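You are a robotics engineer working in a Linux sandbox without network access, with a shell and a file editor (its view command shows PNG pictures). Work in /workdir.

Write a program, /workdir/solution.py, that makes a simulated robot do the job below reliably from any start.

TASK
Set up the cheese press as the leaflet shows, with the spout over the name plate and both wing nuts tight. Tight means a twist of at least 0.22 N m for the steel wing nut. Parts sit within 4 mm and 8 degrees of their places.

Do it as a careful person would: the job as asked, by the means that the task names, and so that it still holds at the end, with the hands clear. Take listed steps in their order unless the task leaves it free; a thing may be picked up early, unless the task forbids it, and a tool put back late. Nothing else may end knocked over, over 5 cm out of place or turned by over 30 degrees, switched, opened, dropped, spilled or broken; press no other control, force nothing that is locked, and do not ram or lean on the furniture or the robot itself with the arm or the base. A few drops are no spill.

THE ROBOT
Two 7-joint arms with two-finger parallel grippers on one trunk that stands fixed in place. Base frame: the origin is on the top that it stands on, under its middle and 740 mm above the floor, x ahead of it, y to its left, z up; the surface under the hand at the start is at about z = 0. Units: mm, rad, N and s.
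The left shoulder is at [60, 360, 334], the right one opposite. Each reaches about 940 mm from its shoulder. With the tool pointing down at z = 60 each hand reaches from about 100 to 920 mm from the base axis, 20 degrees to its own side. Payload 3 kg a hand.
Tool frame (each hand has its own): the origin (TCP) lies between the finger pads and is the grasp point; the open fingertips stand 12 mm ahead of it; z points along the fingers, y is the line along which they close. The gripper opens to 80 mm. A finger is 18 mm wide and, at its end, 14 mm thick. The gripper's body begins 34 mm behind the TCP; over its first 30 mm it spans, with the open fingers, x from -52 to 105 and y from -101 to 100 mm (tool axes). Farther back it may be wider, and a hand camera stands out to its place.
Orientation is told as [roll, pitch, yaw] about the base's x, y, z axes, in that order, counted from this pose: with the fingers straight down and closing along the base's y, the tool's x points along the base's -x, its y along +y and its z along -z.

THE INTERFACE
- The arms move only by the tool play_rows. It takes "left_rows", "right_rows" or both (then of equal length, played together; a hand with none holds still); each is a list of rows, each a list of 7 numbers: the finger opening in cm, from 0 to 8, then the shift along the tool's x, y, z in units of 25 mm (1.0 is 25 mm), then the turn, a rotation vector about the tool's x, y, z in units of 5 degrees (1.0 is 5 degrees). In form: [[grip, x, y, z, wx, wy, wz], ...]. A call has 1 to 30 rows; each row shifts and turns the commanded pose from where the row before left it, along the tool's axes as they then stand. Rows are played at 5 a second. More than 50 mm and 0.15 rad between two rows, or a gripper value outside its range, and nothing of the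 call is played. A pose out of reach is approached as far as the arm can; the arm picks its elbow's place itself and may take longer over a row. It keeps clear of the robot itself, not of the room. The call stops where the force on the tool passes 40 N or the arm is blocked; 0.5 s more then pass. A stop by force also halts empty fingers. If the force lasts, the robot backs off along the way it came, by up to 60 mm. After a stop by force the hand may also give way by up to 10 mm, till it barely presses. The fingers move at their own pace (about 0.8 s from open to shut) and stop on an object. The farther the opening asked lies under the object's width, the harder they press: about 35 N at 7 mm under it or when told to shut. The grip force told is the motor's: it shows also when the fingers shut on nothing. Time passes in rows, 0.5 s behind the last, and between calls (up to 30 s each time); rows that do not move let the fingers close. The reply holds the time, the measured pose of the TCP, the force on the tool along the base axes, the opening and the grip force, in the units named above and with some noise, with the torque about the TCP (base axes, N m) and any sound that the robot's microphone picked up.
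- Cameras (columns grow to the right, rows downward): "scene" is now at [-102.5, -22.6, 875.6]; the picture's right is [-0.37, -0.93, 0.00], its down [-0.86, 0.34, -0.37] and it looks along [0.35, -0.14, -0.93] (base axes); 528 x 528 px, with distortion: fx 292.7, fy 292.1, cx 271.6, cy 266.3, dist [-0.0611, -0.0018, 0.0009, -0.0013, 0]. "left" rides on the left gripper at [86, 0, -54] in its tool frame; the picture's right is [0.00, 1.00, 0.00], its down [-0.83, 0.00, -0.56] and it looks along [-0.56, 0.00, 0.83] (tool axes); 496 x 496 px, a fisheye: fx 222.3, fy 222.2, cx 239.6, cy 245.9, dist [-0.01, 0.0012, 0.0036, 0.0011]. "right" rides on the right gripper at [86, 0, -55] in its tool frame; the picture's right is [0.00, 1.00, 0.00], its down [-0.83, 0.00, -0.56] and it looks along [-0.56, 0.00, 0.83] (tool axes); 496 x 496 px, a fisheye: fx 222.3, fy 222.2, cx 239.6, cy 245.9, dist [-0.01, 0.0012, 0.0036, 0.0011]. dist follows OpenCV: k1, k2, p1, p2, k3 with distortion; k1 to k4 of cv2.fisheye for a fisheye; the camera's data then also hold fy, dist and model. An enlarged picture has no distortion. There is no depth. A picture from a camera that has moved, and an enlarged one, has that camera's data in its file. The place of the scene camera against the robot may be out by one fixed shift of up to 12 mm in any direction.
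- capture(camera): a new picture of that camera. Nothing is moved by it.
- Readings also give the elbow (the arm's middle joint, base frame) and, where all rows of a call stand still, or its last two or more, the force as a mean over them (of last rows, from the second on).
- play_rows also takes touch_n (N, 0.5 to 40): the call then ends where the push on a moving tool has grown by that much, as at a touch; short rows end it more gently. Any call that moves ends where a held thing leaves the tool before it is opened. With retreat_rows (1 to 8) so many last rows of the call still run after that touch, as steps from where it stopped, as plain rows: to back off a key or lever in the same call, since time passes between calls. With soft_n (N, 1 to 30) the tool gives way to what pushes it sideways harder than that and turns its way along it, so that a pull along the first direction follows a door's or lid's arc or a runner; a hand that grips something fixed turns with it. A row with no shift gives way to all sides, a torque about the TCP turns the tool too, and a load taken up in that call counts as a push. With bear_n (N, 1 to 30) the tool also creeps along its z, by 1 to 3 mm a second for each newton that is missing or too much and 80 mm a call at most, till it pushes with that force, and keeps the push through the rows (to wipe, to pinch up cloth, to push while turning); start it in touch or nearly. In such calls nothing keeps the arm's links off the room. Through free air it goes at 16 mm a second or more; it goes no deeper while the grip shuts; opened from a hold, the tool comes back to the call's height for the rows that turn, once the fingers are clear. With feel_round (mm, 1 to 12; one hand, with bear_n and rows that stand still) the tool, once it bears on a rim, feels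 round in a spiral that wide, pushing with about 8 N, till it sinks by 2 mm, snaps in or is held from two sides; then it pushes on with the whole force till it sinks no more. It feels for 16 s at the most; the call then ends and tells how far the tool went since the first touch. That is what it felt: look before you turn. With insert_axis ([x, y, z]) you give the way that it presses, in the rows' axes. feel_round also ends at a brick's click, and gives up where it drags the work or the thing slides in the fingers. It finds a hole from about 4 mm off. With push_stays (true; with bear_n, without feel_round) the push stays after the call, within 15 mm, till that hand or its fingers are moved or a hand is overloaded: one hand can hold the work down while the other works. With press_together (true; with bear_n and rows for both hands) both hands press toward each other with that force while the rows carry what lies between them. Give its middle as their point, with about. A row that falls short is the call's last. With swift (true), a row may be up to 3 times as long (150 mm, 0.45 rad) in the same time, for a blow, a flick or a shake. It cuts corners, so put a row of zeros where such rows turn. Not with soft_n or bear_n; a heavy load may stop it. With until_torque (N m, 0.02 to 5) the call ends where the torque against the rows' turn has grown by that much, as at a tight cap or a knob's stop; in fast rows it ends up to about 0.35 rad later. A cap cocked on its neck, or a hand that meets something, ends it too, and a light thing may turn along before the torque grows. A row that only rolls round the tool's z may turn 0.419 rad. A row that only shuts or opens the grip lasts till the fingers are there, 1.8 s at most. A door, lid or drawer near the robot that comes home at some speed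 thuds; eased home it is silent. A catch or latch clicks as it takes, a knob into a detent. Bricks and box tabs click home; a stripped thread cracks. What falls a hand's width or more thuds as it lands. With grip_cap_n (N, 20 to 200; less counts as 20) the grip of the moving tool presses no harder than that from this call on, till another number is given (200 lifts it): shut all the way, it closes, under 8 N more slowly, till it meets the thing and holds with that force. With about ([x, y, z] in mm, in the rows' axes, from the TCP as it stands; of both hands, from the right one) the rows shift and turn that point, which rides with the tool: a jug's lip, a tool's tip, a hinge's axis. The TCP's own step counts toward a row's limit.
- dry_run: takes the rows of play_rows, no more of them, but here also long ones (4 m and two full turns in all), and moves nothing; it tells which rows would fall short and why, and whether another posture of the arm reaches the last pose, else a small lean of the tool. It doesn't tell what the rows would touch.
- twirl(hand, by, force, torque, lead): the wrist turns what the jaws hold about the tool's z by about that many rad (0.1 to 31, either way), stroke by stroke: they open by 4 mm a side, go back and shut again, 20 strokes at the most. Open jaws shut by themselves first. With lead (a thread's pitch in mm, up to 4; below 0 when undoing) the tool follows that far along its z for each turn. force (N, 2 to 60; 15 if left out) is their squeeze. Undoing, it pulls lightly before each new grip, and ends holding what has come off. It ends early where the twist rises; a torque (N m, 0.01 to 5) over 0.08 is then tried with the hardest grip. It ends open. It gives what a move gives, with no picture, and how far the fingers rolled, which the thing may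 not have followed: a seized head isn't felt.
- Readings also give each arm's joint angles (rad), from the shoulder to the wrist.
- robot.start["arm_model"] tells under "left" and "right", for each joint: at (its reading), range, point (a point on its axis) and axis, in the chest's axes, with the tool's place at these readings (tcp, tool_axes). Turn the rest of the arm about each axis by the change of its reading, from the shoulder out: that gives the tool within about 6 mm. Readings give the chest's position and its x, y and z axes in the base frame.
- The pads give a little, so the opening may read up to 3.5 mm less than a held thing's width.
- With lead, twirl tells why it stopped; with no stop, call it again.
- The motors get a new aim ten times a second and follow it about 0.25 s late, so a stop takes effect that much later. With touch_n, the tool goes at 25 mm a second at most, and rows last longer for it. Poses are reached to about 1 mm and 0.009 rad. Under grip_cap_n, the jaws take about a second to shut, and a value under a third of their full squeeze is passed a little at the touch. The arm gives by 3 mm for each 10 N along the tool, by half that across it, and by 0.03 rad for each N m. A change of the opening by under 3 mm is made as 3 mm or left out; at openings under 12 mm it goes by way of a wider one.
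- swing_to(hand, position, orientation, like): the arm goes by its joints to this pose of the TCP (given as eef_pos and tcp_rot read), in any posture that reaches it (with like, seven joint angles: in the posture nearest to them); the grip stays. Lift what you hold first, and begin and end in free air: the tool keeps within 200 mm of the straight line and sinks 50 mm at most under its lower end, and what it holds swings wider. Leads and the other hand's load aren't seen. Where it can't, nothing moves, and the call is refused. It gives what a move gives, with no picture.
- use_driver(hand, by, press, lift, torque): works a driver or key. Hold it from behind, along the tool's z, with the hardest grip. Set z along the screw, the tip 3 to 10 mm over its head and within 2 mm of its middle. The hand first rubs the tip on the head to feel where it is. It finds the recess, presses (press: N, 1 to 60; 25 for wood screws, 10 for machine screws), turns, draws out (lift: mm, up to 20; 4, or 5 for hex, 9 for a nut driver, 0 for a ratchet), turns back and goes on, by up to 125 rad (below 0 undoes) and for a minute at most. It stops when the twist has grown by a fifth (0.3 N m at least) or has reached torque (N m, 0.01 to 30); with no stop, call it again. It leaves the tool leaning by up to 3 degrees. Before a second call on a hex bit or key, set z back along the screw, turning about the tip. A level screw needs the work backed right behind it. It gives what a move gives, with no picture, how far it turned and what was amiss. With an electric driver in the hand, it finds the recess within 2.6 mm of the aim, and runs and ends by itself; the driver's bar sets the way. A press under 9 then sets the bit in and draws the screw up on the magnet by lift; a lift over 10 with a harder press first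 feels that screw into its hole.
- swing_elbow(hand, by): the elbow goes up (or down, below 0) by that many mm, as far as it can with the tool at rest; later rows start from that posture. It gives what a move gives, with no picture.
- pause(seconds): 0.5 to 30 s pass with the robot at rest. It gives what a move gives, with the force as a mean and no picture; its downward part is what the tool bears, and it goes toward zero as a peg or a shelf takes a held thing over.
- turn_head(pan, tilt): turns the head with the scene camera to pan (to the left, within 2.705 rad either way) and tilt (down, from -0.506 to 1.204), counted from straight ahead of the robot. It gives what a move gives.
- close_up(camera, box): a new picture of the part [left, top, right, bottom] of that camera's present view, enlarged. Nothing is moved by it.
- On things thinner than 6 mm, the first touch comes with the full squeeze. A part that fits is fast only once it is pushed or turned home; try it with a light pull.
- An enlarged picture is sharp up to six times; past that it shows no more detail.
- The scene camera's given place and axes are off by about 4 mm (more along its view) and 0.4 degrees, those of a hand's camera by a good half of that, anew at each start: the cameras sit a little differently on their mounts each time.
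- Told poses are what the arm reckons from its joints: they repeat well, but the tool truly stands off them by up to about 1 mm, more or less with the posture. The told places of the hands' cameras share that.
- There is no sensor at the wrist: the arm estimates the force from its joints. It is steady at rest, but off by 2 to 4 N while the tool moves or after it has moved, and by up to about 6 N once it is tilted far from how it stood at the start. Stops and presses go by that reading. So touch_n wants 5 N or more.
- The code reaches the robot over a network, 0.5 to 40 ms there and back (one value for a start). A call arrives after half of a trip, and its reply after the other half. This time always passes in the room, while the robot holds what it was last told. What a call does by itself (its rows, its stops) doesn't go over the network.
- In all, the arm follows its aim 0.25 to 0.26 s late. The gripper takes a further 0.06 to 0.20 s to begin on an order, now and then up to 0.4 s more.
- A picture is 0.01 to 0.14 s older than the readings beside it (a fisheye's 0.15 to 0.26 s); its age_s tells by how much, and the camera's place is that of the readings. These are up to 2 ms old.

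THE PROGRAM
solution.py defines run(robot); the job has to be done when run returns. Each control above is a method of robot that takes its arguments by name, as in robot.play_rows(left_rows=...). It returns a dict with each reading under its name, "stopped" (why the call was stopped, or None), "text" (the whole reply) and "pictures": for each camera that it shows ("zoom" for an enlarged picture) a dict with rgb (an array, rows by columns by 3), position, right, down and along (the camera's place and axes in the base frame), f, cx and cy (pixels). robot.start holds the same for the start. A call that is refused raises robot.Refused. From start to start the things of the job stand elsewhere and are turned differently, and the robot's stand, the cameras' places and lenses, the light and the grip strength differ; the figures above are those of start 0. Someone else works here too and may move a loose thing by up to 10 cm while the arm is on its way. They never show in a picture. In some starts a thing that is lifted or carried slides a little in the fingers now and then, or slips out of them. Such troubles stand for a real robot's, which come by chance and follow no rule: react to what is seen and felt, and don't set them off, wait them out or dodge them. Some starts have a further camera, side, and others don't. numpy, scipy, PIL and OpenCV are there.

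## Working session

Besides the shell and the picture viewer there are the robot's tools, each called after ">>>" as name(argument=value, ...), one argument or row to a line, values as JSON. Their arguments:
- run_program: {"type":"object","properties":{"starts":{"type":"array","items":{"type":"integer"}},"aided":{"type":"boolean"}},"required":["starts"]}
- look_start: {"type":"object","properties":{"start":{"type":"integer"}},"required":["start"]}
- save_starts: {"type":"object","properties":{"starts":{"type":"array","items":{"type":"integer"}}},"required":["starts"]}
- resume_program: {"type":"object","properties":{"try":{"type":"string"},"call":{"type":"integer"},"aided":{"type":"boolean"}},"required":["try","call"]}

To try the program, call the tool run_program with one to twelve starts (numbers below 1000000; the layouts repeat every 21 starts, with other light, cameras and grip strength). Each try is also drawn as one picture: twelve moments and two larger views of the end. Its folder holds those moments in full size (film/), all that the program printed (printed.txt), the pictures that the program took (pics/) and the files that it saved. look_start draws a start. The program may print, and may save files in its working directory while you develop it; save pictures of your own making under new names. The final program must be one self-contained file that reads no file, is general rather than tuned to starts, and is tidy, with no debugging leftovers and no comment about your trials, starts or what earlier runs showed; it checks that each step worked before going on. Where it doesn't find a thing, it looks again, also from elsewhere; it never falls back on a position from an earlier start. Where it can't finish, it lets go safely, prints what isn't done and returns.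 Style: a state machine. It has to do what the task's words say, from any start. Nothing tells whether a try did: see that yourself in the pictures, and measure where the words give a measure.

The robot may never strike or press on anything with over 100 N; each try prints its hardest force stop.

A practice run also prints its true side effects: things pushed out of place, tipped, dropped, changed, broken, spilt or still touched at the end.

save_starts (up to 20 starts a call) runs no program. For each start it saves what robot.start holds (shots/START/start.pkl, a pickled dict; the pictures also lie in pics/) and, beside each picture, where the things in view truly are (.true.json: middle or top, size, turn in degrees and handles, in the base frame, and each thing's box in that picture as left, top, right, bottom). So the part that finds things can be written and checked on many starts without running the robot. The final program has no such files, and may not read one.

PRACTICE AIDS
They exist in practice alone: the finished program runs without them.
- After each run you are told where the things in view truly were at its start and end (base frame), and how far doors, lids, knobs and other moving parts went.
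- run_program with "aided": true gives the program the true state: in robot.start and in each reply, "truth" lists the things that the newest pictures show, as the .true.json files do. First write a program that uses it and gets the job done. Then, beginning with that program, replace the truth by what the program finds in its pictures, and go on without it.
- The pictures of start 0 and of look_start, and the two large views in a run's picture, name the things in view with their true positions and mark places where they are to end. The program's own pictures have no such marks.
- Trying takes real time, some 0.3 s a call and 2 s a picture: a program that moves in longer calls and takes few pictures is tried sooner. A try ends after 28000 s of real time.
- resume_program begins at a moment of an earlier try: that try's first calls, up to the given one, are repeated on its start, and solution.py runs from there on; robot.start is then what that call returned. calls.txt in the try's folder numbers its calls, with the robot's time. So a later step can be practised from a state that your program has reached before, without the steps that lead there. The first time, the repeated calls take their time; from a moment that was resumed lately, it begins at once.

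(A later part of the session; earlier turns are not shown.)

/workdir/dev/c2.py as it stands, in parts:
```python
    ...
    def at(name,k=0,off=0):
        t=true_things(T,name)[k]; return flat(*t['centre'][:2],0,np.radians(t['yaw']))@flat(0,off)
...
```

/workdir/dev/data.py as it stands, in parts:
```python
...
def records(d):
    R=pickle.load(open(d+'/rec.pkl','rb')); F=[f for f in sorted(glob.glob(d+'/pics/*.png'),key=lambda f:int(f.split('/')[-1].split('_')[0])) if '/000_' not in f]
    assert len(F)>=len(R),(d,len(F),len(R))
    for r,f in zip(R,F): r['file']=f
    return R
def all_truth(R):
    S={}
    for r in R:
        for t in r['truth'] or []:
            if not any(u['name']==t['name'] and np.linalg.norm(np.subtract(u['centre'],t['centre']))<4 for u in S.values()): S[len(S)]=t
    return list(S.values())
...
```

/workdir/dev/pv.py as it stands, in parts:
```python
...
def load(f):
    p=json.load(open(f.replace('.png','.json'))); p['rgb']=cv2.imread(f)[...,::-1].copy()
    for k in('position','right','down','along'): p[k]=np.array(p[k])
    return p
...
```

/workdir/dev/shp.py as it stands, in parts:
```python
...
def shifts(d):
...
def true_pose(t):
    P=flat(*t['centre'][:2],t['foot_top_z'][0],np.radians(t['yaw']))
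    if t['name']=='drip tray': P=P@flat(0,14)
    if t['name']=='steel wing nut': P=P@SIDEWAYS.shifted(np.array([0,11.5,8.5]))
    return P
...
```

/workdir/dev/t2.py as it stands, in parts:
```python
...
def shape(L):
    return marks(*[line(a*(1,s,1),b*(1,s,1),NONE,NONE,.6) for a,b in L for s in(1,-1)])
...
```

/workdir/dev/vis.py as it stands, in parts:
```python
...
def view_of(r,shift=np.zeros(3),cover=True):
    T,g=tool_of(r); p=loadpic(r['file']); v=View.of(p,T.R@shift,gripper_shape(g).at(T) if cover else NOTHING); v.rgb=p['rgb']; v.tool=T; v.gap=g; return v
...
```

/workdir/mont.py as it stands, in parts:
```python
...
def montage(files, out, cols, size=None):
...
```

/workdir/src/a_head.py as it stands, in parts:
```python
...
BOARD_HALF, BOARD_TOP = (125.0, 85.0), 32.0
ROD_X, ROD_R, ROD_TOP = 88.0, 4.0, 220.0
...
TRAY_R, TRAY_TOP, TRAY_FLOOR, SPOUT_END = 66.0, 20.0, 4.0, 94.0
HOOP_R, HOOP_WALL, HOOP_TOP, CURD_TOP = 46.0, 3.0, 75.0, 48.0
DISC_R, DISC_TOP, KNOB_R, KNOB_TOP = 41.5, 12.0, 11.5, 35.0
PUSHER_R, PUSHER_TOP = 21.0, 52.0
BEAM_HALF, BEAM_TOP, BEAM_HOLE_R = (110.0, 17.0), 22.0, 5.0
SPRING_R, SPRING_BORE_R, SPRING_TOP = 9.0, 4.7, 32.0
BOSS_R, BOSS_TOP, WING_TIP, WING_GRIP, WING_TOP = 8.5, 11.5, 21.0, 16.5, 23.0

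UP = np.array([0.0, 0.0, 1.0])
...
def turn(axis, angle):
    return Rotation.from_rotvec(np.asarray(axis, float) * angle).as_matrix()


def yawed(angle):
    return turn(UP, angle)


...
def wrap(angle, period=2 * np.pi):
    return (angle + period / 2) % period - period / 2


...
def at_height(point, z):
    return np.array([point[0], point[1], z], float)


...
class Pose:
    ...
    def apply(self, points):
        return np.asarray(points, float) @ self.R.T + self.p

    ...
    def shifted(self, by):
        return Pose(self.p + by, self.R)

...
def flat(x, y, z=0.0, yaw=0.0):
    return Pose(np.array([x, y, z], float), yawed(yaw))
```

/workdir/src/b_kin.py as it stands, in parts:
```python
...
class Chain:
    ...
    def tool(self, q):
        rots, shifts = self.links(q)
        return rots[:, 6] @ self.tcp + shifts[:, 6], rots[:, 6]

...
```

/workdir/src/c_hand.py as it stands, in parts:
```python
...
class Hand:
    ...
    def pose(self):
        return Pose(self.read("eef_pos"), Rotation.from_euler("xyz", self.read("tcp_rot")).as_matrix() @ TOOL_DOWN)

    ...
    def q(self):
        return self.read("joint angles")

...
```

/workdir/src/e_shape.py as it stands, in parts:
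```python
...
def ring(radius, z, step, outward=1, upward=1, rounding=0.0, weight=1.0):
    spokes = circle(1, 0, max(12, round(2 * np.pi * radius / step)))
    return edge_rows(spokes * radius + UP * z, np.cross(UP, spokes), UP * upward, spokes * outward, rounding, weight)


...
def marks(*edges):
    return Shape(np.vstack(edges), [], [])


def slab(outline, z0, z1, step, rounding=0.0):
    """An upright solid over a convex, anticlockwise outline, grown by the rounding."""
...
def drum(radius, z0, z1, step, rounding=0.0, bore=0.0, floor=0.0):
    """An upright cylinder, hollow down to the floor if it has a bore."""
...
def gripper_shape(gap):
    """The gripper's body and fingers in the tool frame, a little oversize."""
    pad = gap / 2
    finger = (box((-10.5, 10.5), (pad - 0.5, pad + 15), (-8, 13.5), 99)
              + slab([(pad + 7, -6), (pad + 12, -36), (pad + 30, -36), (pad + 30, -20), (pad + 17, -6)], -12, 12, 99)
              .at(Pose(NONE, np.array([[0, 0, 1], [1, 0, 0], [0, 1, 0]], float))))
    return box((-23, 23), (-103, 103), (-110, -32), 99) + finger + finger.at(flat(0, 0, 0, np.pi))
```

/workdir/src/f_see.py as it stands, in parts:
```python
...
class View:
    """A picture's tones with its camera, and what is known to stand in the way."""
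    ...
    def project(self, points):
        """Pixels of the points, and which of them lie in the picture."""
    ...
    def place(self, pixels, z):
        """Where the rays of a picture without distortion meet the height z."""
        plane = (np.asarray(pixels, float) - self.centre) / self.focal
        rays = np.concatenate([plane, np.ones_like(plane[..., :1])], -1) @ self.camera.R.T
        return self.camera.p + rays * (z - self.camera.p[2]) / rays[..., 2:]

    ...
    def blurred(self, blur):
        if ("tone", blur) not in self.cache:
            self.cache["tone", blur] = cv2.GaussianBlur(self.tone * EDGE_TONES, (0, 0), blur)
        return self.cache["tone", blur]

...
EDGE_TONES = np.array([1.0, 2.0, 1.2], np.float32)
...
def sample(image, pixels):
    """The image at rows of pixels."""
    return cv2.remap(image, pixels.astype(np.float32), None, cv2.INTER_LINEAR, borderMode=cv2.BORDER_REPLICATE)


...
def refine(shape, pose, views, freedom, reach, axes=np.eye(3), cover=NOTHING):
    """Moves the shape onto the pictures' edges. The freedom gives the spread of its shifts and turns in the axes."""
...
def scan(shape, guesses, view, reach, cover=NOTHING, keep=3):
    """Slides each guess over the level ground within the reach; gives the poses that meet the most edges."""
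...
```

View /workdir/pics/m1.png

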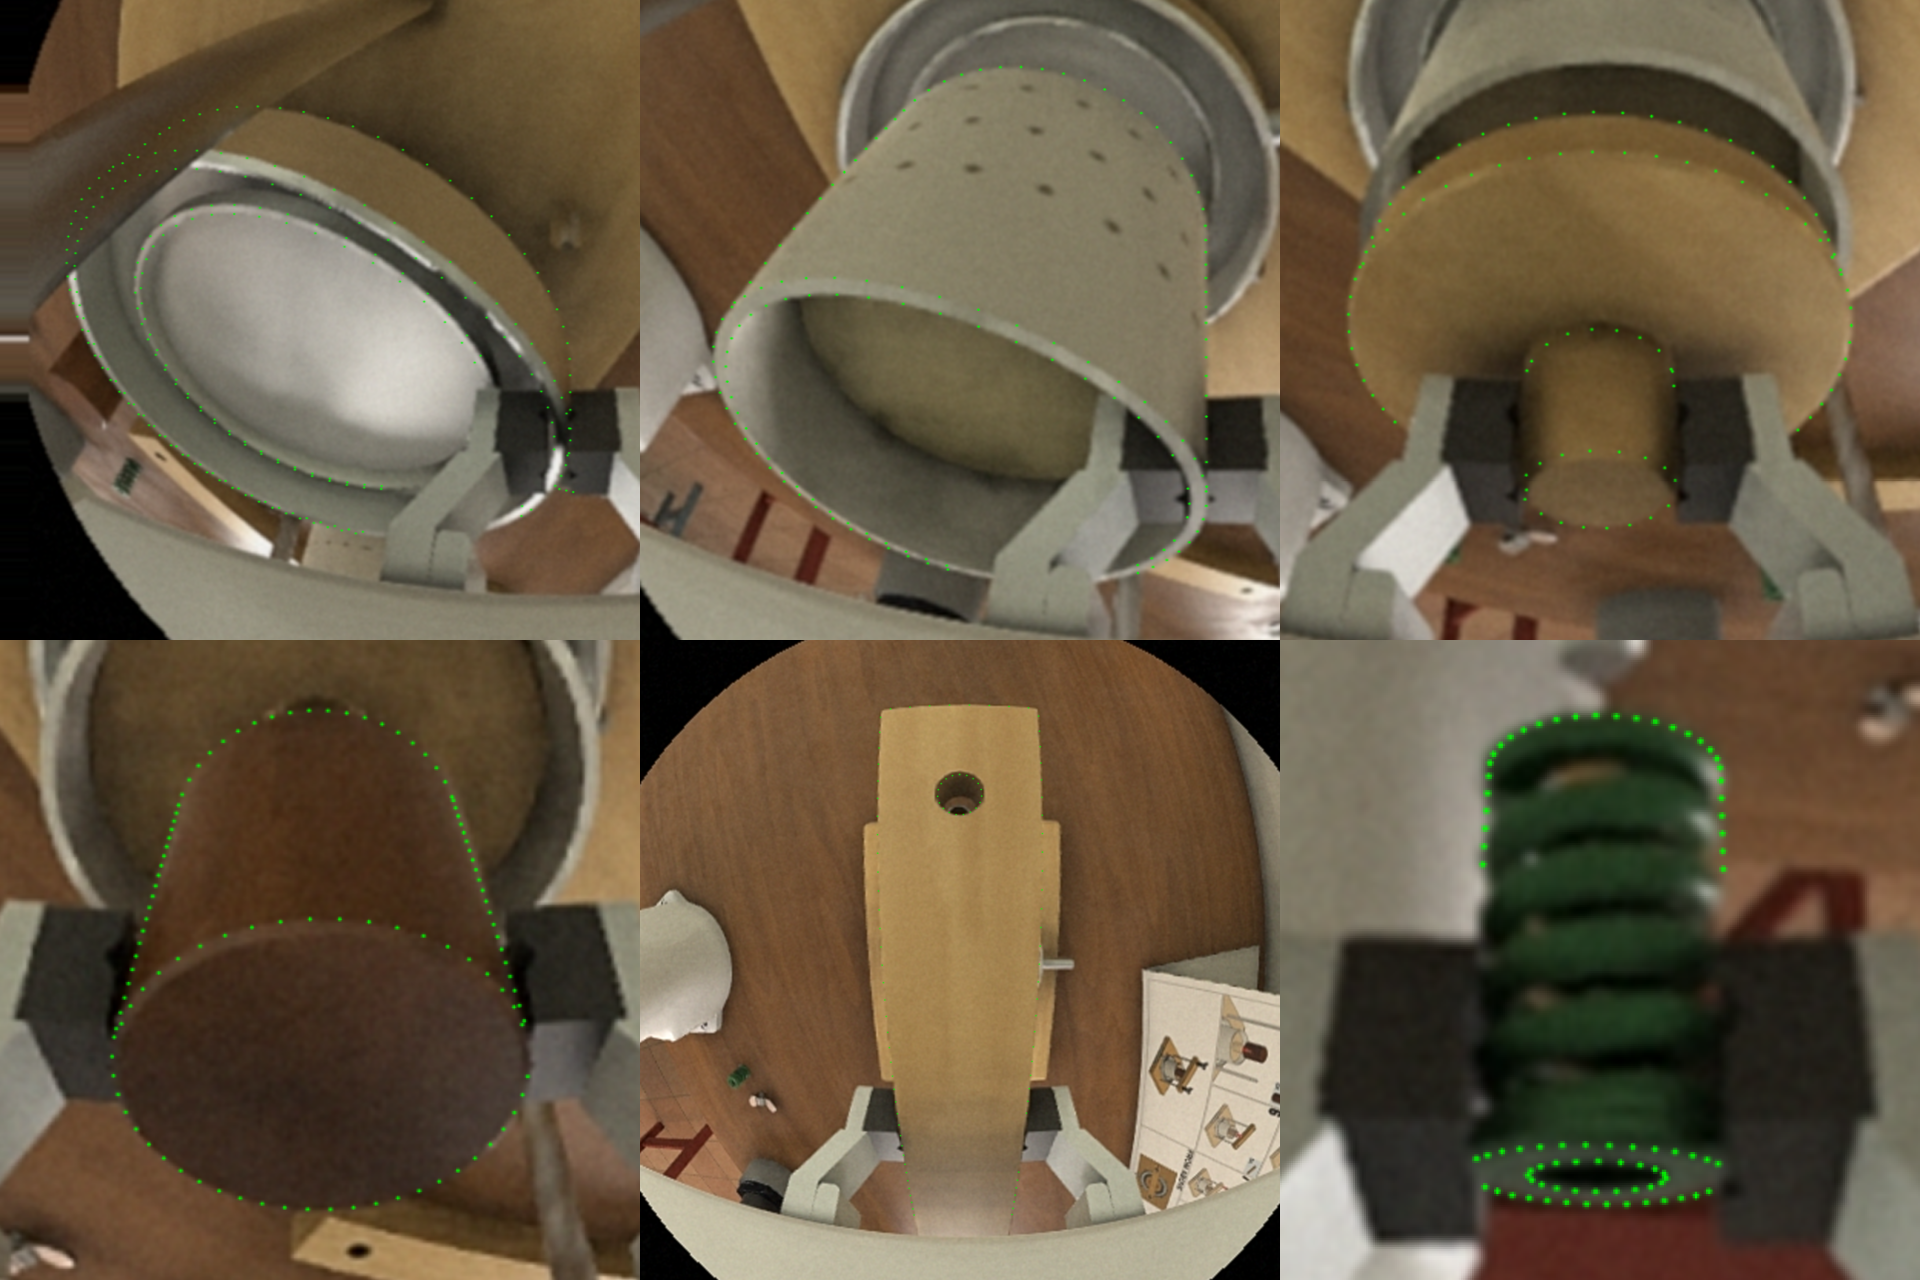

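```bash
cd /workdir && cat >> src/f_see.py <<'E'


def plan_view(views, x_range, y_range):
    """Blends pictures from one place into one that looks straight down, a millimetre of the table a pixel."""
    eye = views[0].camera.p
    x, y = np.meshgrid(np.arange(*x_range, dtype=np.float32), np.arange(*y_range, dtype=np.float32)[::-1])
    ground = np.stack([x, y, np.zeros_like(x)], -1)
    total, weights = np.zeros(ground.shape, np.float32), np.zeros(x.shape, np.float32)
    for view in views:
        pixels, inside = view.project(ground)
        tone = sample(view.tone, pixels)
        shared = inside & (weights > 0)
        if shared.any():
            tone += np.median(total[shared][::17] / weights[shared][::17, None] - tone[shared][::17], axis=0)
        border = np.minimum(pixels, np.array(view.tone.shape[1::-1]) - pixels).min(-1)
        weight = inside * (np.clip(border / 30, 0, 1) * (view.focal[0] / 300) ** 3 if view.bend is None else 0.01)
        total += tone * weight[..., None]
        weights += weight
    camera = Pose(eye, np.diag([1.0, -1.0, -1.0]))
    return View(total / (weights[..., None] + 1e-9), camera, (eye[2], eye[2]), (eye[0] - x[0, 0], y[0, 0] - eye[1]),
                cover=views[0].cover)
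E
cat >> dev/shp.py <<'E'
def back_rgb(t):
    L,u,w=np.moveaxis(t,-1,0); g=L-u/8+w/4; return np.clip(np.exp(np.stack([g+u,g,g+u/2-w],-1))-6,0,255).astype(np.uint8)
def plans(d):
    f=d+'/plan.pkl'
    R=records(d); out=[]
    if not os.path.exists(f):
        for cam in('left','right'):
            V=[view_of(r,shifts(d)[cam]) for r in R if r['cam']==cam and r['tag'] in('park','tile')]; y=round(V[0].camera.p[1])
            v=plan_view(V,(-100,900),(y-660,y+660)); out.append((v.tone.astype(np.float16),v.camera.p,v.camera.R,v.focal,v.centre,V[0].tool.p,V[0].tool.R))
        pickle.dump(out,open(f,'wb'))
    out=[]
    for t,p,Rr,fo,ce,tp,tR in pickle.load(open(f,'rb')):
        v=View(t.astype(np.float32),Pose(p,Rr),fo,ce,cover=gripper_shape(80).at(Pose(tp,tR))); v.rgb=back_rgb(v.tone); out.append(v)
    return out,all_truth([r for r in R if r['tag']=='park'])
E
cat > dev/t7.py <<'E'
from shp import *
ims=[]; C={}
for d in SURVEYS:
    t0=time.time(); V,T=plans(d)
    for v in V:
        px=v.project(np.array([(x,y,0.) for x in range(120,560,8) for y in range(-250,250,8)])+(0,v.camera.p[1]*.5,0))[0]; tb=np.median(sample(v.tone,px[None])[0],0); C.setdefault('abs',[]).append(tb)
        s=sample(v.blurred(1.3)/EDGE_TONES,px[None])[0]-tb; C.setdefault('table',[]).extend(s[np.abs(s[:,1])<.15][::20])
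        for t in T:
            n=t['name']; P=true_pose(t)
            pts={'press base':[(0,0,32),(30,60,32),(-110,-60,32)],'drip tray':[(0,0,4),(30,0,4),(0,56,4)],'curd hoop':[(44.5,0,75),(-44.5,0,75),(0,44.5,75)],'follower disc':[(28,0,12),(-28,0,12)],'pusher block':[(0,0,52),(0,10,52),(0,0,25)],'press beam':[(0,0,22),(50,0,22)],'press spring':[(7,0,32),(-7,0,32)],'steel wing nut':[(15,0,14),(-15,0,14),(0,8,6)],'canning jar':[(0,0,t['size'][2]),(15,0,t['size'][2])],'cheese press leaflet':[(-200,-60,72),(200,-60,72)]}[n]
            W=P.apply(pts); q,ok=v.project(W)
            if ok.all() and abs(W[0,1]-v.camera.p[1])<430:
                C.setdefault(n,[]).extend(sample(v.tone,q[None])[0]-tb)
                if n=='curd hoop': C.setdefault('curd',[]).extend(sample(v.tone,v.project(P.apply([(0,0,48)]))[0][None])[0]-tb)
    if len(ims)<6 and d[-2:] in('23','31','45'): ims+=[cv2.resize(v.rgb[...,::-1],None,fx=.62,fy=.62,interpolation=cv2.INTER_AREA) for v in V]
for n,x in C.items(): print('%22s'%n,len(x),*[np.percentile(np.array(x)[:,k],[3,15,50,85,97]) for k in range(3)])
montage([ims[k] for k in(0,2,4,1,3,5)],'pics/m1.png',3)
E
time python dev/t7.py
```

```text
                   abs 50 [4.08 4.16 4.26 4.36 4.43] [0.27 0.31 0.35 0.37 0.39] [0.52 0.57 0.62 0.66 0.7 ]
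                 table 7639 [-0.36 -0.13 -0.01  0.09  0.61] [-0.14 -0.03  0.    0.02  0.04] [-0.09 -0.04  0.01  0.05  0.08]
            press base 84 [0.45 0.51 0.57 0.61 0.64] [-0.16 -0.15 -0.14 -0.12 -0.11] [-0.13 -0.09 -0.06 -0.03 -0.01]
             drip tray 84 [0.23 0.38 0.54 0.65 0.71] [-0.34 -0.33 -0.31 -0.3  -0.28] [-0.48 -0.47 -0.46 -0.44 -0.43]
          pusher block 93 [-0.23 -0.18 -0.1  -0.06 -0.02] [0.02 0.03 0.05 0.07 0.09] [-0.07 -0.04 -0.01  0.02  0.05]
             curd hoop 99 [-0.16  0.4   0.79  0.94  1.  ] [-0.37 -0.33 -0.3  -0.22 -0.05] [-0.61 -0.55 -0.48 -0.32 -0.08]
                  curd 33 [0.59 0.6  0.66 0.72 0.78] [-0.29 -0.29 -0.27 -0.25 -0.24] [-0.35 -0.33 -0.28 -0.24 -0.23]
         follower disc 50 [0.48 0.53 0.57 0.7  0.78] [-0.17 -0.16 -0.15 -0.13 -0.12] [-0.15 -0.13 -0.1  -0.06 -0.04]
            press beam 64 [0.59 0.61 0.67 0.76 0.79] [-0.28 -0.19 -0.16 -0.14 -0.13] [-0.25 -0.18 -0.12 -0.1  -0.07]
          press spring 110 [-1.13 -0.16  0.09  0.19  0.29] [-1.14 -0.86 -0.77 -0.5  -0.1 ] [-0.43 -0.4  -0.36 -0.18 -0.03]
        steel wing nut 162 [0.11 0.19 0.31 0.42 0.49] [-0.34 -0.32 -0.29 -0.26 -0.23] [-0.51 -0.49 -0.47 -0.44 -0.41]
real	1m23.482s
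user	1m22.389s
sys	0m3.157s
```

View /workdir/pics/m1.png

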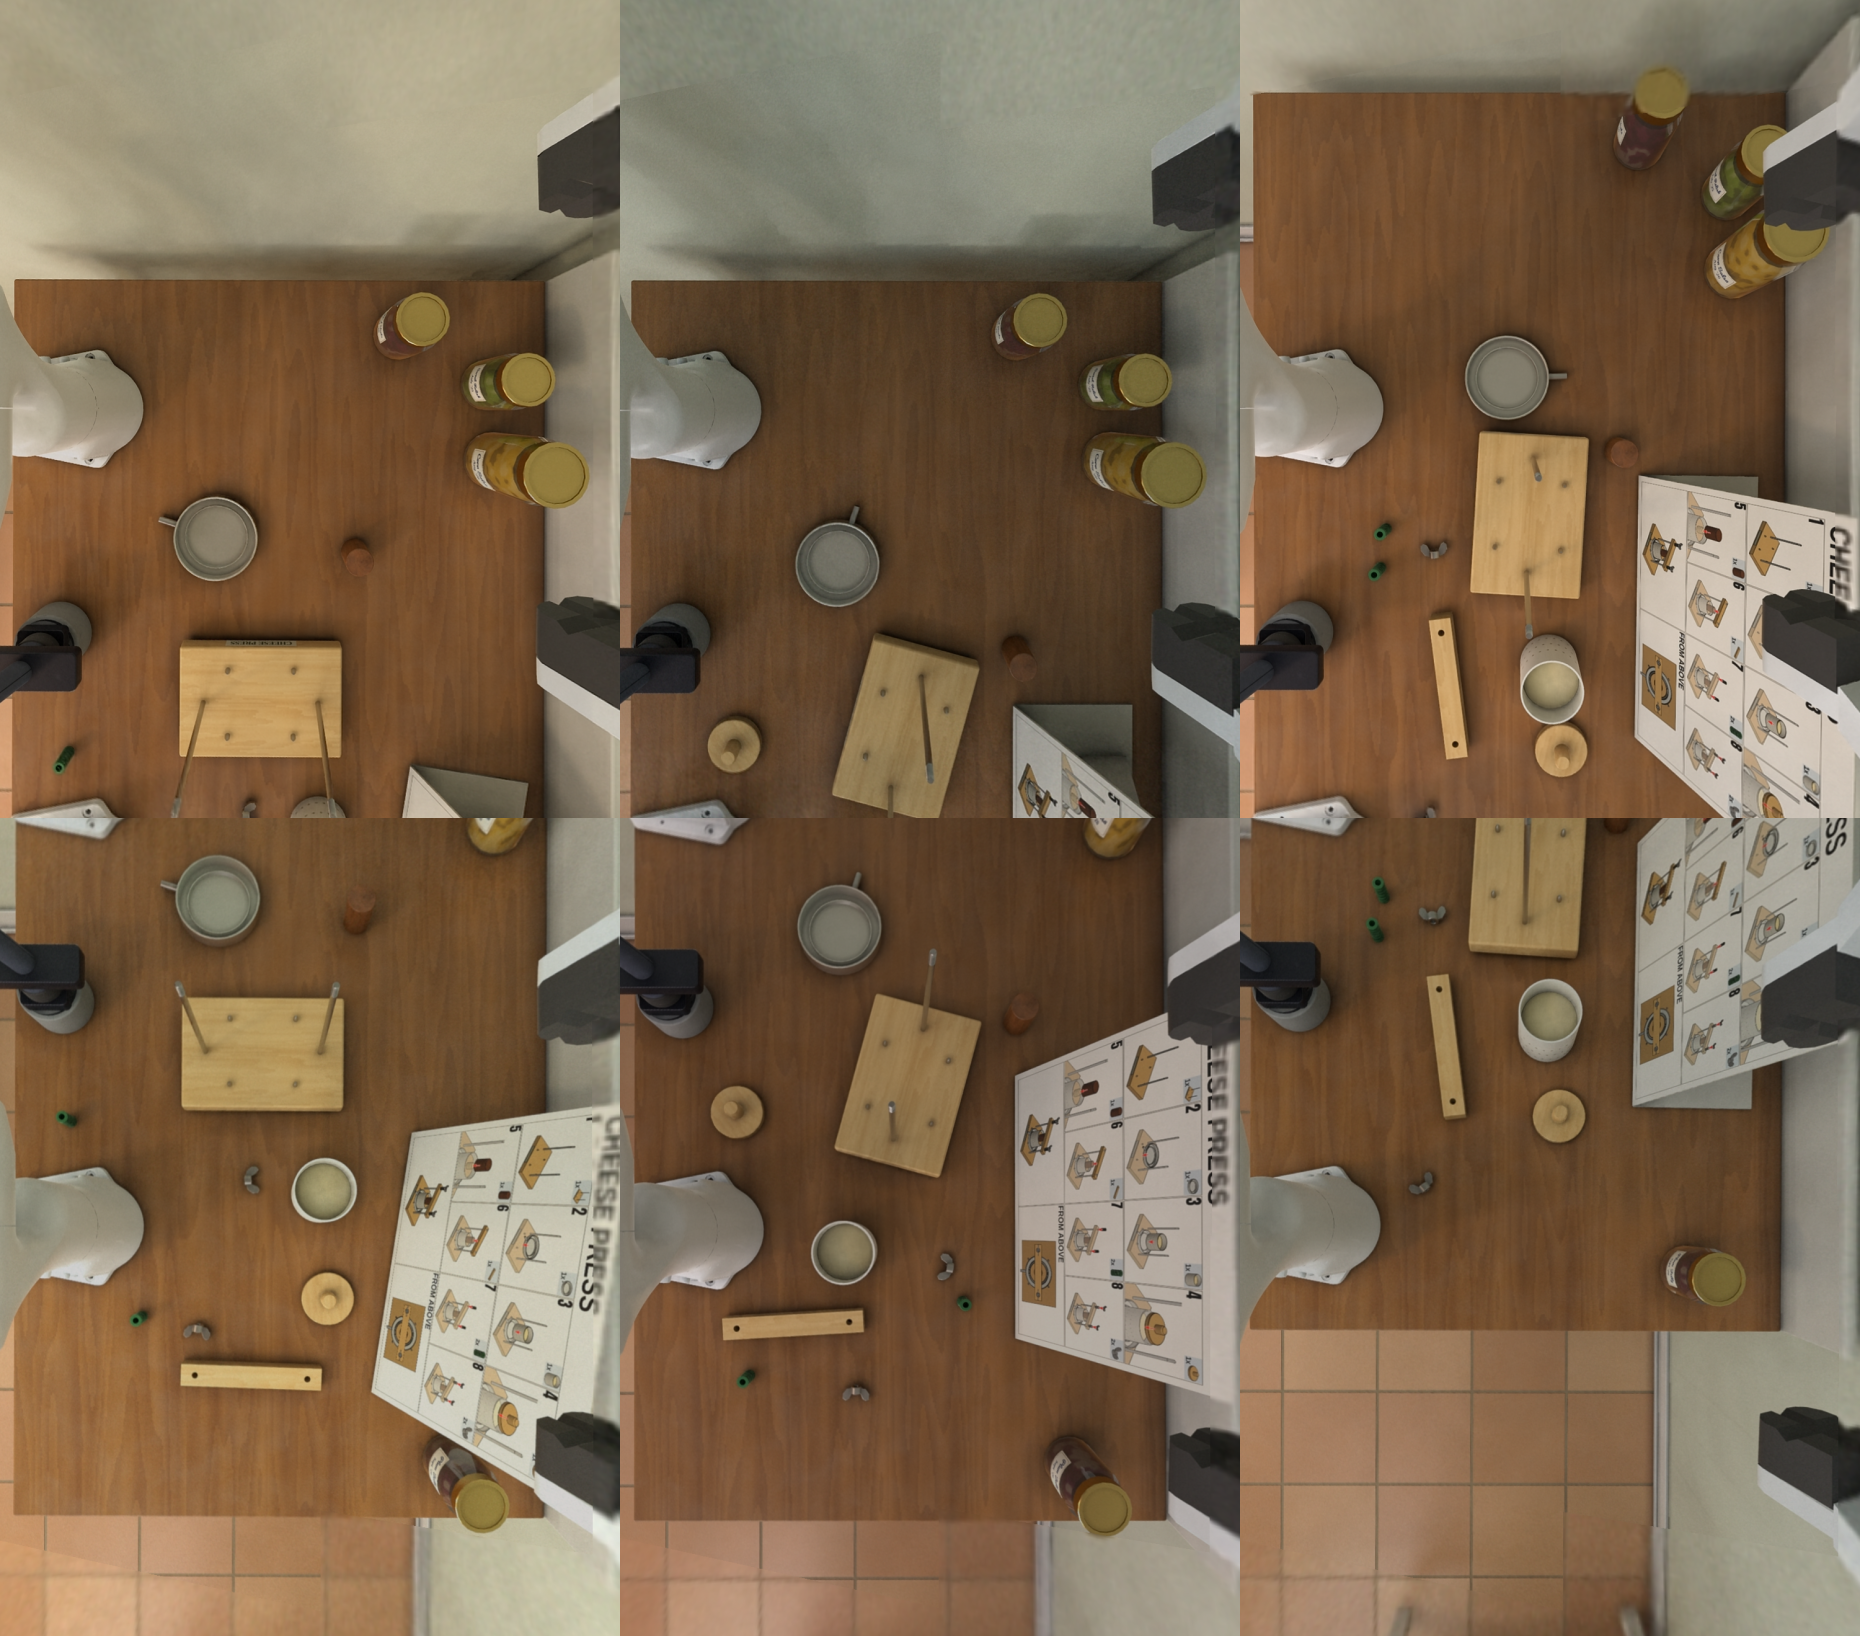

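```bash
cd /workdir && cat > src/g_kind.py <<'E'
# ---------------------------------------------------------------------------------------------
# The things of the job
# ---------------------------------------------------------------------------------------------
# Colours as tones against the table's, with their spread.
WOOD = ((0.58, -0.15, -0.09), (0.25, 0.06, 0.10))
METAL = ((0.40, -0.30, -0.46), (0.45, 0.08, 0.10))
WHITE = ((0.75, -0.29, -0.40), (0.45, 0.09, 0.16))
GREEN = ((0.00, -0.80, -0.36), (0.80, 0.25, 0.25))
REDWOOD = ((-0.14, 0.07, 0.00), (0.14, 0.04, 0.08))
BARE = ((0.00, 0.00, 0.00), (0.30, 0.07, 0.11))

ON_SIDE = Pose(NONE, turn((1, 0, 0), np.pi / 2))
HALF_TURN = flat(0, 0, 0, np.pi)


@dataclass
class Rest:
    """A way to lie on the table. The period is the turn after which it looks the same; 0 if it always does."""
    pose: Pose
    period: float


@dataclass(eq=False)
class Kind:
    name: str
    shape: Shape
    colour: tuple
    rests: list

    @property
    def middle(self):
        return (self.shape.corners.min(0) + self.shape.corners.max(0)) / 2


def resting(shape, rot, period):
    corners = shape.corners @ rot.T
    return Rest(Pose(-at_height((corners.min(0) + corners.max(0)) / 2, corners[:, 2].min()), rot), period)


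def twice(shape):
    return shape + shape.at(HALF_TURN)


def leaflet_shape():
    to_card = Pose(NONE, np.array([[0, 0, 1], [1, 0, 0], [0, 1, 0]], float))
    return slab([(-96.5, 0), (96.5, 0), (39, 265)], -210, 210, 12).at(to_card)


ROD = drum(ROD_R, BOARD_TOP, ROD_TOP, 8, 1).at(flat(ROD_X, 0))
BOARD = box((-BOARD_HALF[0], BOARD_HALF[0]), (-BOARD_HALF[1], BOARD_HALF[1]), (0, BOARD_TOP), 6, 2.2)
WING_OUTLINE = [(7.3, 11.5), (8.3, 3), (15.2, 4.7), (20.8, 12.5), (20.8, 20.4), (15.7, 22.9), (11.4, 20.4)]
TRAY_SHAPE = (drum(TRAY_R, 0, TRAY_TOP, 5, 0.6, TRAY_R - 3.3, TRAY_FLOOR) + marks(ring(50, 9.5, 6))
              + drum(4.7, TRAY_R, SPOUT_END, 2).at(ON_SIDE.shifted(UP * 10.5)))
HOOP_SHAPE = drum(HOOP_R, 0, HOOP_TOP, 5, 0, HOOP_R - HOOP_WALL, CURD_TOP)
FOLLOWER_SHAPE = drum(DISC_R, 0, DISC_TOP, 4, 0.5) + drum(KNOB_R, DISC_TOP, KNOB_TOP, 3, 3)
PUSHER_SHAPE = drum(PUSHER_R, 0, PUSHER_TOP, 2.5, 1) + marks(ring(KNOB_R + 1, 0, 2, -1, -1))
BEAM_SHAPE = (box((-BEAM_HALF[0], BEAM_HALF[0]), (-BEAM_HALF[1], BEAM_HALF[1]), (0, BEAM_TOP), 4)
              + twice(marks(ring(BEAM_HOLE_R, BEAM_TOP, 1.5, -1), ring(BEAM_HOLE_R, 0, 1.5, -1, -1)).at(flat(ROD_X, 0))))
SPRING_SHAPE = drum(SPRING_R, 0, SPRING_TOP, 1.5, 0, SPRING_BORE_R, -5) + marks(ring(SPRING_BORE_R, 0, 1.5, -1, -1))
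NUT_SHAPE = drum(BOSS_R, 0, BOSS_TOP, 2, 1) + twice(slab(WING_OUTLINE, -1, 1, 2.1).at(ON_SIDE))

LEAFLET = Kind("leaflet", leaflet_shape(), WHITE, [Rest(ORIGIN, 2 * np.pi)])
BASE = Kind("base", BOARD + twice(ROD), WOOD, [Rest(ORIGIN, np.pi)])
TRAY = Kind("drip tray", TRAY_SHAPE, METAL, [Rest(ORIGIN, 2 * np.pi)])
HOOP = Kind("curd hoop", HOOP_SHAPE, WHITE, [Rest(ORIGIN, 0), resting(HOOP_SHAPE, ON_SIDE.R, 2 * np.pi)])
FOLLOWER = Kind("follower", FOLLOWER_SHAPE, WOOD, [Rest(ORIGIN, 0)])
PUSHER = Kind("pusher", PUSHER_SHAPE, REDWOOD, [Rest(ORIGIN, 0), resting(PUSHER_SHAPE, ON_SIDE.R, 2 * np.pi)])
BEAM = Kind("beam", BEAM_SHAPE, WOOD, [Rest(ORIGIN, np.pi), resting(BEAM_SHAPE, ON_SIDE.R, np.pi)])
SPRING = Kind("spring", SPRING_SHAPE, GREEN, [Rest(ORIGIN, 0), resting(SPRING_SHAPE, ON_SIDE.R, np.pi)])
NUT = Kind("wing nut", NUT_SHAPE, METAL,
           [resting(NUT_SHAPE, turn((0, 1, 0), roll) @ ON_SIDE.R, 2 * np.pi) for roll in (0, 0.37, -0.37)]
           + [Rest(ORIGIN, np.pi)])


@dataclass(eq=False)
class Thing:
    kind: Kind
    pose: Pose
    match: float = 1.0

    @property
    def shape(self):
        return self.kind.shape.at(self.pose)

    @property
    def middle(self):
        return self.pose.apply(self.kind.middle)
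E
cat > src/h_find.py <<'E'
# ---------------------------------------------------------------------------------------------
# Finding the things on the table
# ---------------------------------------------------------------------------------------------
TABLE_X = (-80.0, 775.0)
CELL = 3


def together(shapes):
    return sum(shapes, NOTHING)


def likeness(tone, colour):
    mean, spread = np.array(colour, np.float32)
    return np.exp(-0.5 * (((tone - mean) / spread) ** 2).sum(-1))


def paint(image, pixels, value):
    cv2.fillConvexPoly(image, cv2.convexHull(np.clip(pixels, -9999, 9999).round().astype(np.int32)), value)


def disc(radius):
    return cv2.getStructuringElement(cv2.MORPH_ELLIPSE, (2 * int(radius) + 1,) * 2)


class Chart:
    """A plan view with its tones against the table's, and the part of it that is not yet accounted for."""

    def __init__(self, view):
        self.view = view
        tone = cv2.resize(view.tone, None, fx=1 / CELL, fy=1 / CELL, interpolation=cv2.INTER_AREA)
        cells = np.stack(np.meshgrid(np.arange(tone.shape[1]), np.arange(tone.shape[0])), -1)
        self.ground = view.place(cells * CELL + (CELL - 1) / 2, 0)
        x, y = self.ground[..., 0], self.ground[..., 1]
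        table = np.median(tone[(x > 130) & (x < 520) & (np.abs(y) < 450)], axis=0)
        for _ in range(2):
            bare = (likeness(tone - table, BARE) ** 2 + 1e-3)[..., None] * np.ones(3, np.float32)
            table = cv2.GaussianBlur(tone * bare, (0, 0), 45 / CELL) / cv2.GaussianBlur(bare, (0, 0), 45 / CELL)
            table = np.median(table[(x > 130) & (x < 520) & (np.abs(y) < 450)], axis=0) * 0.2 + table * 0.8
        self.plain, self.tone = tone, tone - table
        self.open = np.ones(x.shape, np.uint8)
        self.account_for(view.cover)

    def cells(self, points):
        return (self.view.project(points)[0] - (CELL - 1) / 2) / CELL

    def account_for(self, shape):
        for hull in shape.hulls:
            paint(self.open, self.cells(hull), 0)

    def table_edge(self, side):
        """The y of the table's edge on that side, and how clearly it shows."""
        rows = np.median(self.plain[:, (self.ground[0, :, 0] > 130) & (self.ground[0, :, 0] < 700)], axis=1)
        step = np.linalg.norm(rows[6:] - rows[:-6], axis=1) + np.linalg.norm(rows[4:-2] - rows[2:-4], axis=1)
        y = self.ground[3:-3, 0, 1]
        best = (step * (y * side > 420)).argmax()
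        return y[best], step[best]

    def guesses(self, kind, rest, table, keep):
        """Poses at which the kind's colour fills its outline and ends there."""
        like = likeness(self.tone, kind.colour) * self.open
        hulls = [rest.pose.apply(hull) for hull in kind.shape.hulls[:1 if kind is BASE else None]]
        if kind is LEAFLET:
            hulls = box((-210, 210), (-96.5, -72), (0, 24), 99).hulls
        height = np.vstack(hulls)[:, 2].max() * 0.75
        scale = self.view.camera.p[2] / (self.view.camera.p[2] - height) / CELL
        size = int(np.linalg.norm(np.vstack(hulls)[:, :2], axis=1).max() * scale) + 7
        yaws = np.arange(0, max(rest.period, 0.01), np.pi / 18 if size > 40 else np.pi / 9)
        if kind is LEAFLET:
            yaws = np.radians(np.arange(-120, -59, 3))
        scores = []
        for yaw in yaws:
            inside = np.zeros((2 * size + 1,) * 2, np.uint8)
            for hull in hulls:
                paint(inside, (hull @ yawed(yaw).T)[:, :2] * (scale, -scale) + size, 1)
            around = cv2.dilate(inside, disc(6)) - cv2.dilate(inside, disc(2))
            scores.append(cv2.filter2D(like, -1, inside / inside.sum() - around / around.sum()))
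        score, yaw = np.max(scores, 0), yaws[np.argmax(scores, 0)]
        places = self.view.camera.p + (self.ground - self.view.camera.p) / (scale * CELL)
        score *= (places[..., 0] > TABLE_X[0]) & (places[..., 0] < TABLE_X[1]) & (places[..., 1] > table[0]) & (places[..., 1] < table[1])
        peaks = np.argwhere((score == cv2.dilate(score, disc(7))) & (score > 0.12))
        peaks = sorted(map(tuple, peaks), key=lambda peak: -score[peak])[:keep]
        return [(score[peak], flat(*places[peak][:2], 0, yaw[peak])) for peak in peaks]

    def colour_share(self, thing):
        """How well the open part of the thing's outline is filled with its colour, and how much of it is open."""
        inside = np.zeros_like(self.open)
        for hull in thing.shape.hulls:
            paint(inside, self.cells(hull), 1)
        shown = (inside & self.open) > 0
        return likeness(self.tone[shown], thing.kind.colour).sum() / (shown.sum() + 1), shown.sum() / (inside.sum() + 1)


def locate(kind, guesses, views, reach, freedom, cover=NOTHING):
    """The best fit of the kind near the guesses."""
    starts, pitch = [], 0.0
    for view in views:
        more, step = scan(kind.shape, guesses, view, reach, cover)
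        starts, pitch = starts + more, max(pitch, step)
    fits = [refine(kind.shape, start, views, freedom, 1.5 * pitch, cover=cover) for start in starts]
    return max(fits, key=lambda fit: fit.match * fit.count / (fit.count + 10), default=Fit(guesses[0], 0.0, 0.0))


def turns_of(kind, rest, spot):
    """Poses that a rough guess of a resting thing may stand for."""
    if kind is TRAY:
        yaws = np.arange(0, 2 * np.pi, 0.08)
    elif not rest.period:
        yaws = [0.0]
    elif kind in (LEAFLET, BASE, BEAM):
        yaws = np.arange(-3, 4) * 0.035
    else:
        yaws = np.add.outer(np.arange(0, rest.period, np.pi), np.arange(-2, 3) * 0.17).ravel()
    return [spot @ flat(0, 0, 0, yaw) @ rest.pose for yaw in yaws]


def find(kind, charts, table, known, rests):
    """All that looks like the kind in the charts, best first."""
    cover, found = together(thing.shape for thing in known), []
    for rest in rests:
        guesses = sorted(((*guess, chart) for chart in charts for guess in chart.guesses(kind, rest, table, 6)),
                         key=lambda guess: -guess[0])
        for score, spot, chart in guesses[:8]:
            if score < 0.4 * guesses[0][0]:
                break
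            freedom = ON_TABLE if rest.period else ROUND_ON_TABLE
            fit = locate(kind, turns_of(kind, rest, spot), [chart.view], 30 if kind is LEAFLET else 14, freedom, cover)
            thing = Thing(kind, fit.pose)
            share, shown = chart.colour_share(thing)
            thing.match = fit.match * min(1, share / 0.35) * min(1, shown / 0.8) * fit.count / (fit.count + 5)
            thing.info = (score, fit.match, share, shown, fit.count)
            found.append(thing)
    return sorted(found, key=lambda thing: -thing.match)
E
sed -i 's/^DISC_R, DISC_TOP, KNOB_R, KNOB_TOP = .*/DISC_R, DISC_TOP, KNOB_R, KNOB_TOP = 41.4, 11.5, 11.7, 35.0/; s/^PUSHER_R, PUSHER_TOP = .*/PUSHER_R, PUSHER_TOP = 20.8, 52.0/; s/(110.0, 17.0), 22.0, 5.0/(110.0, 17.0), 22.0, 4.5/; s/= 8.5, 11.5, 21.0, 16.5, 23.0/= 8.4, 11.5, 21.0, 16.5, 23.0/' src/a_head.py
cat >> dev/shp.py <<'E'
KINDS={'cheese press leaflet':LEAFLET,'press base':BASE,'drip tray':TRAY,'curd hoop':HOOP,'press beam':BEAM,'follower disc':FOLLOWER,'press spring':SPRING,'steel wing nut':NUT,'pusher block':PUSHER}
E
cat > dev/t8.py <<'E'
from shp import *
for d in SURVEYS[int(sys.argv[1])::int(sys.argv[2])]:
    t0=time.time(); V,T=plans(d); C=[Chart(v) for v in V]; e=C[1].table_edge(-1),C[0].table_edge(1); table=(e[0][0],e[1][0]); known=[]; out=[]
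    for n,k in KINDS.items():
        F=find(k,C,table,known,k.rests[:1]); sel=[]
        for f in F:
            if all(np.linalg.norm(f.middle-s.middle)>15 for s in sel): sel.append(f)
        N=2 if k in(SPRING,NUT) else 1; TT=[true_pose(t) for t in T if t['name']==n]
        for f in sel[:N]:
            P=min(TT,key=lambda P:np.linalg.norm(P.p-f.pose.p)); er=np.linalg.norm(P.p-f.pose.p); ya=np.degrees(wrap(P.yaw-f.pose.yaw,k.rests[0].period)) if k.rests[0].period else 0
            out.append('%s%s %.1f/%.0f %.2f'%('!!' if er>5 or abs(ya)>8 else '',k.name.split()[-1][:3],er,ya,f.match)+(str(np.array(f.info)) if er>5 or f.match<.5 else ''))
            known.append(f)
            for c in C: c.account_for(f.shape)
        if len(sel)<N: out.append('!!MISS '+n)
        if len(sel)>N and sel[N].match>.3: out[-1]+='(%.2f)'%sel[N].match
    print(d[-7:],np.array(table).round(),'%.0fs'%(time.time()-t0),' | '.join(out),flush=True)
E
(python dev/t8.py 0 2 > /tmp/a & python dev/t8.py 1 2 >/tmp/b; wait); cat /tmp/a /tmp/b
```

```text
Traceback (most recent call last):
  File "/workdir/dev/t8.py", line 10, in <module>
    P=min(TT,key=lambda P:np.linalg.norm(P.p-f.pose.p)); er=np.linalg.norm(P.p-f.pose.p); ya=np.degrees(wrap(P.yaw-f.pose.yaw,k.rests[0].period)) if k.rests[0].period else 0
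ValueError: min() iterable argument is empty
Traceback (most recent call last):
  File "/workdir/dev/t8.py", line 10, in <module>
    P=min(TT,key=lambda P:np.linalg.norm(P.p-f.pose.p)); er=np.linalg.norm(P.p-f.pose.p); ya=np.degrees(wrap(P.yaw-f.pose.yaw,k.rests[0].period)) if k.rests[0].period else 0
ValueError: min() iterable argument is empty
```

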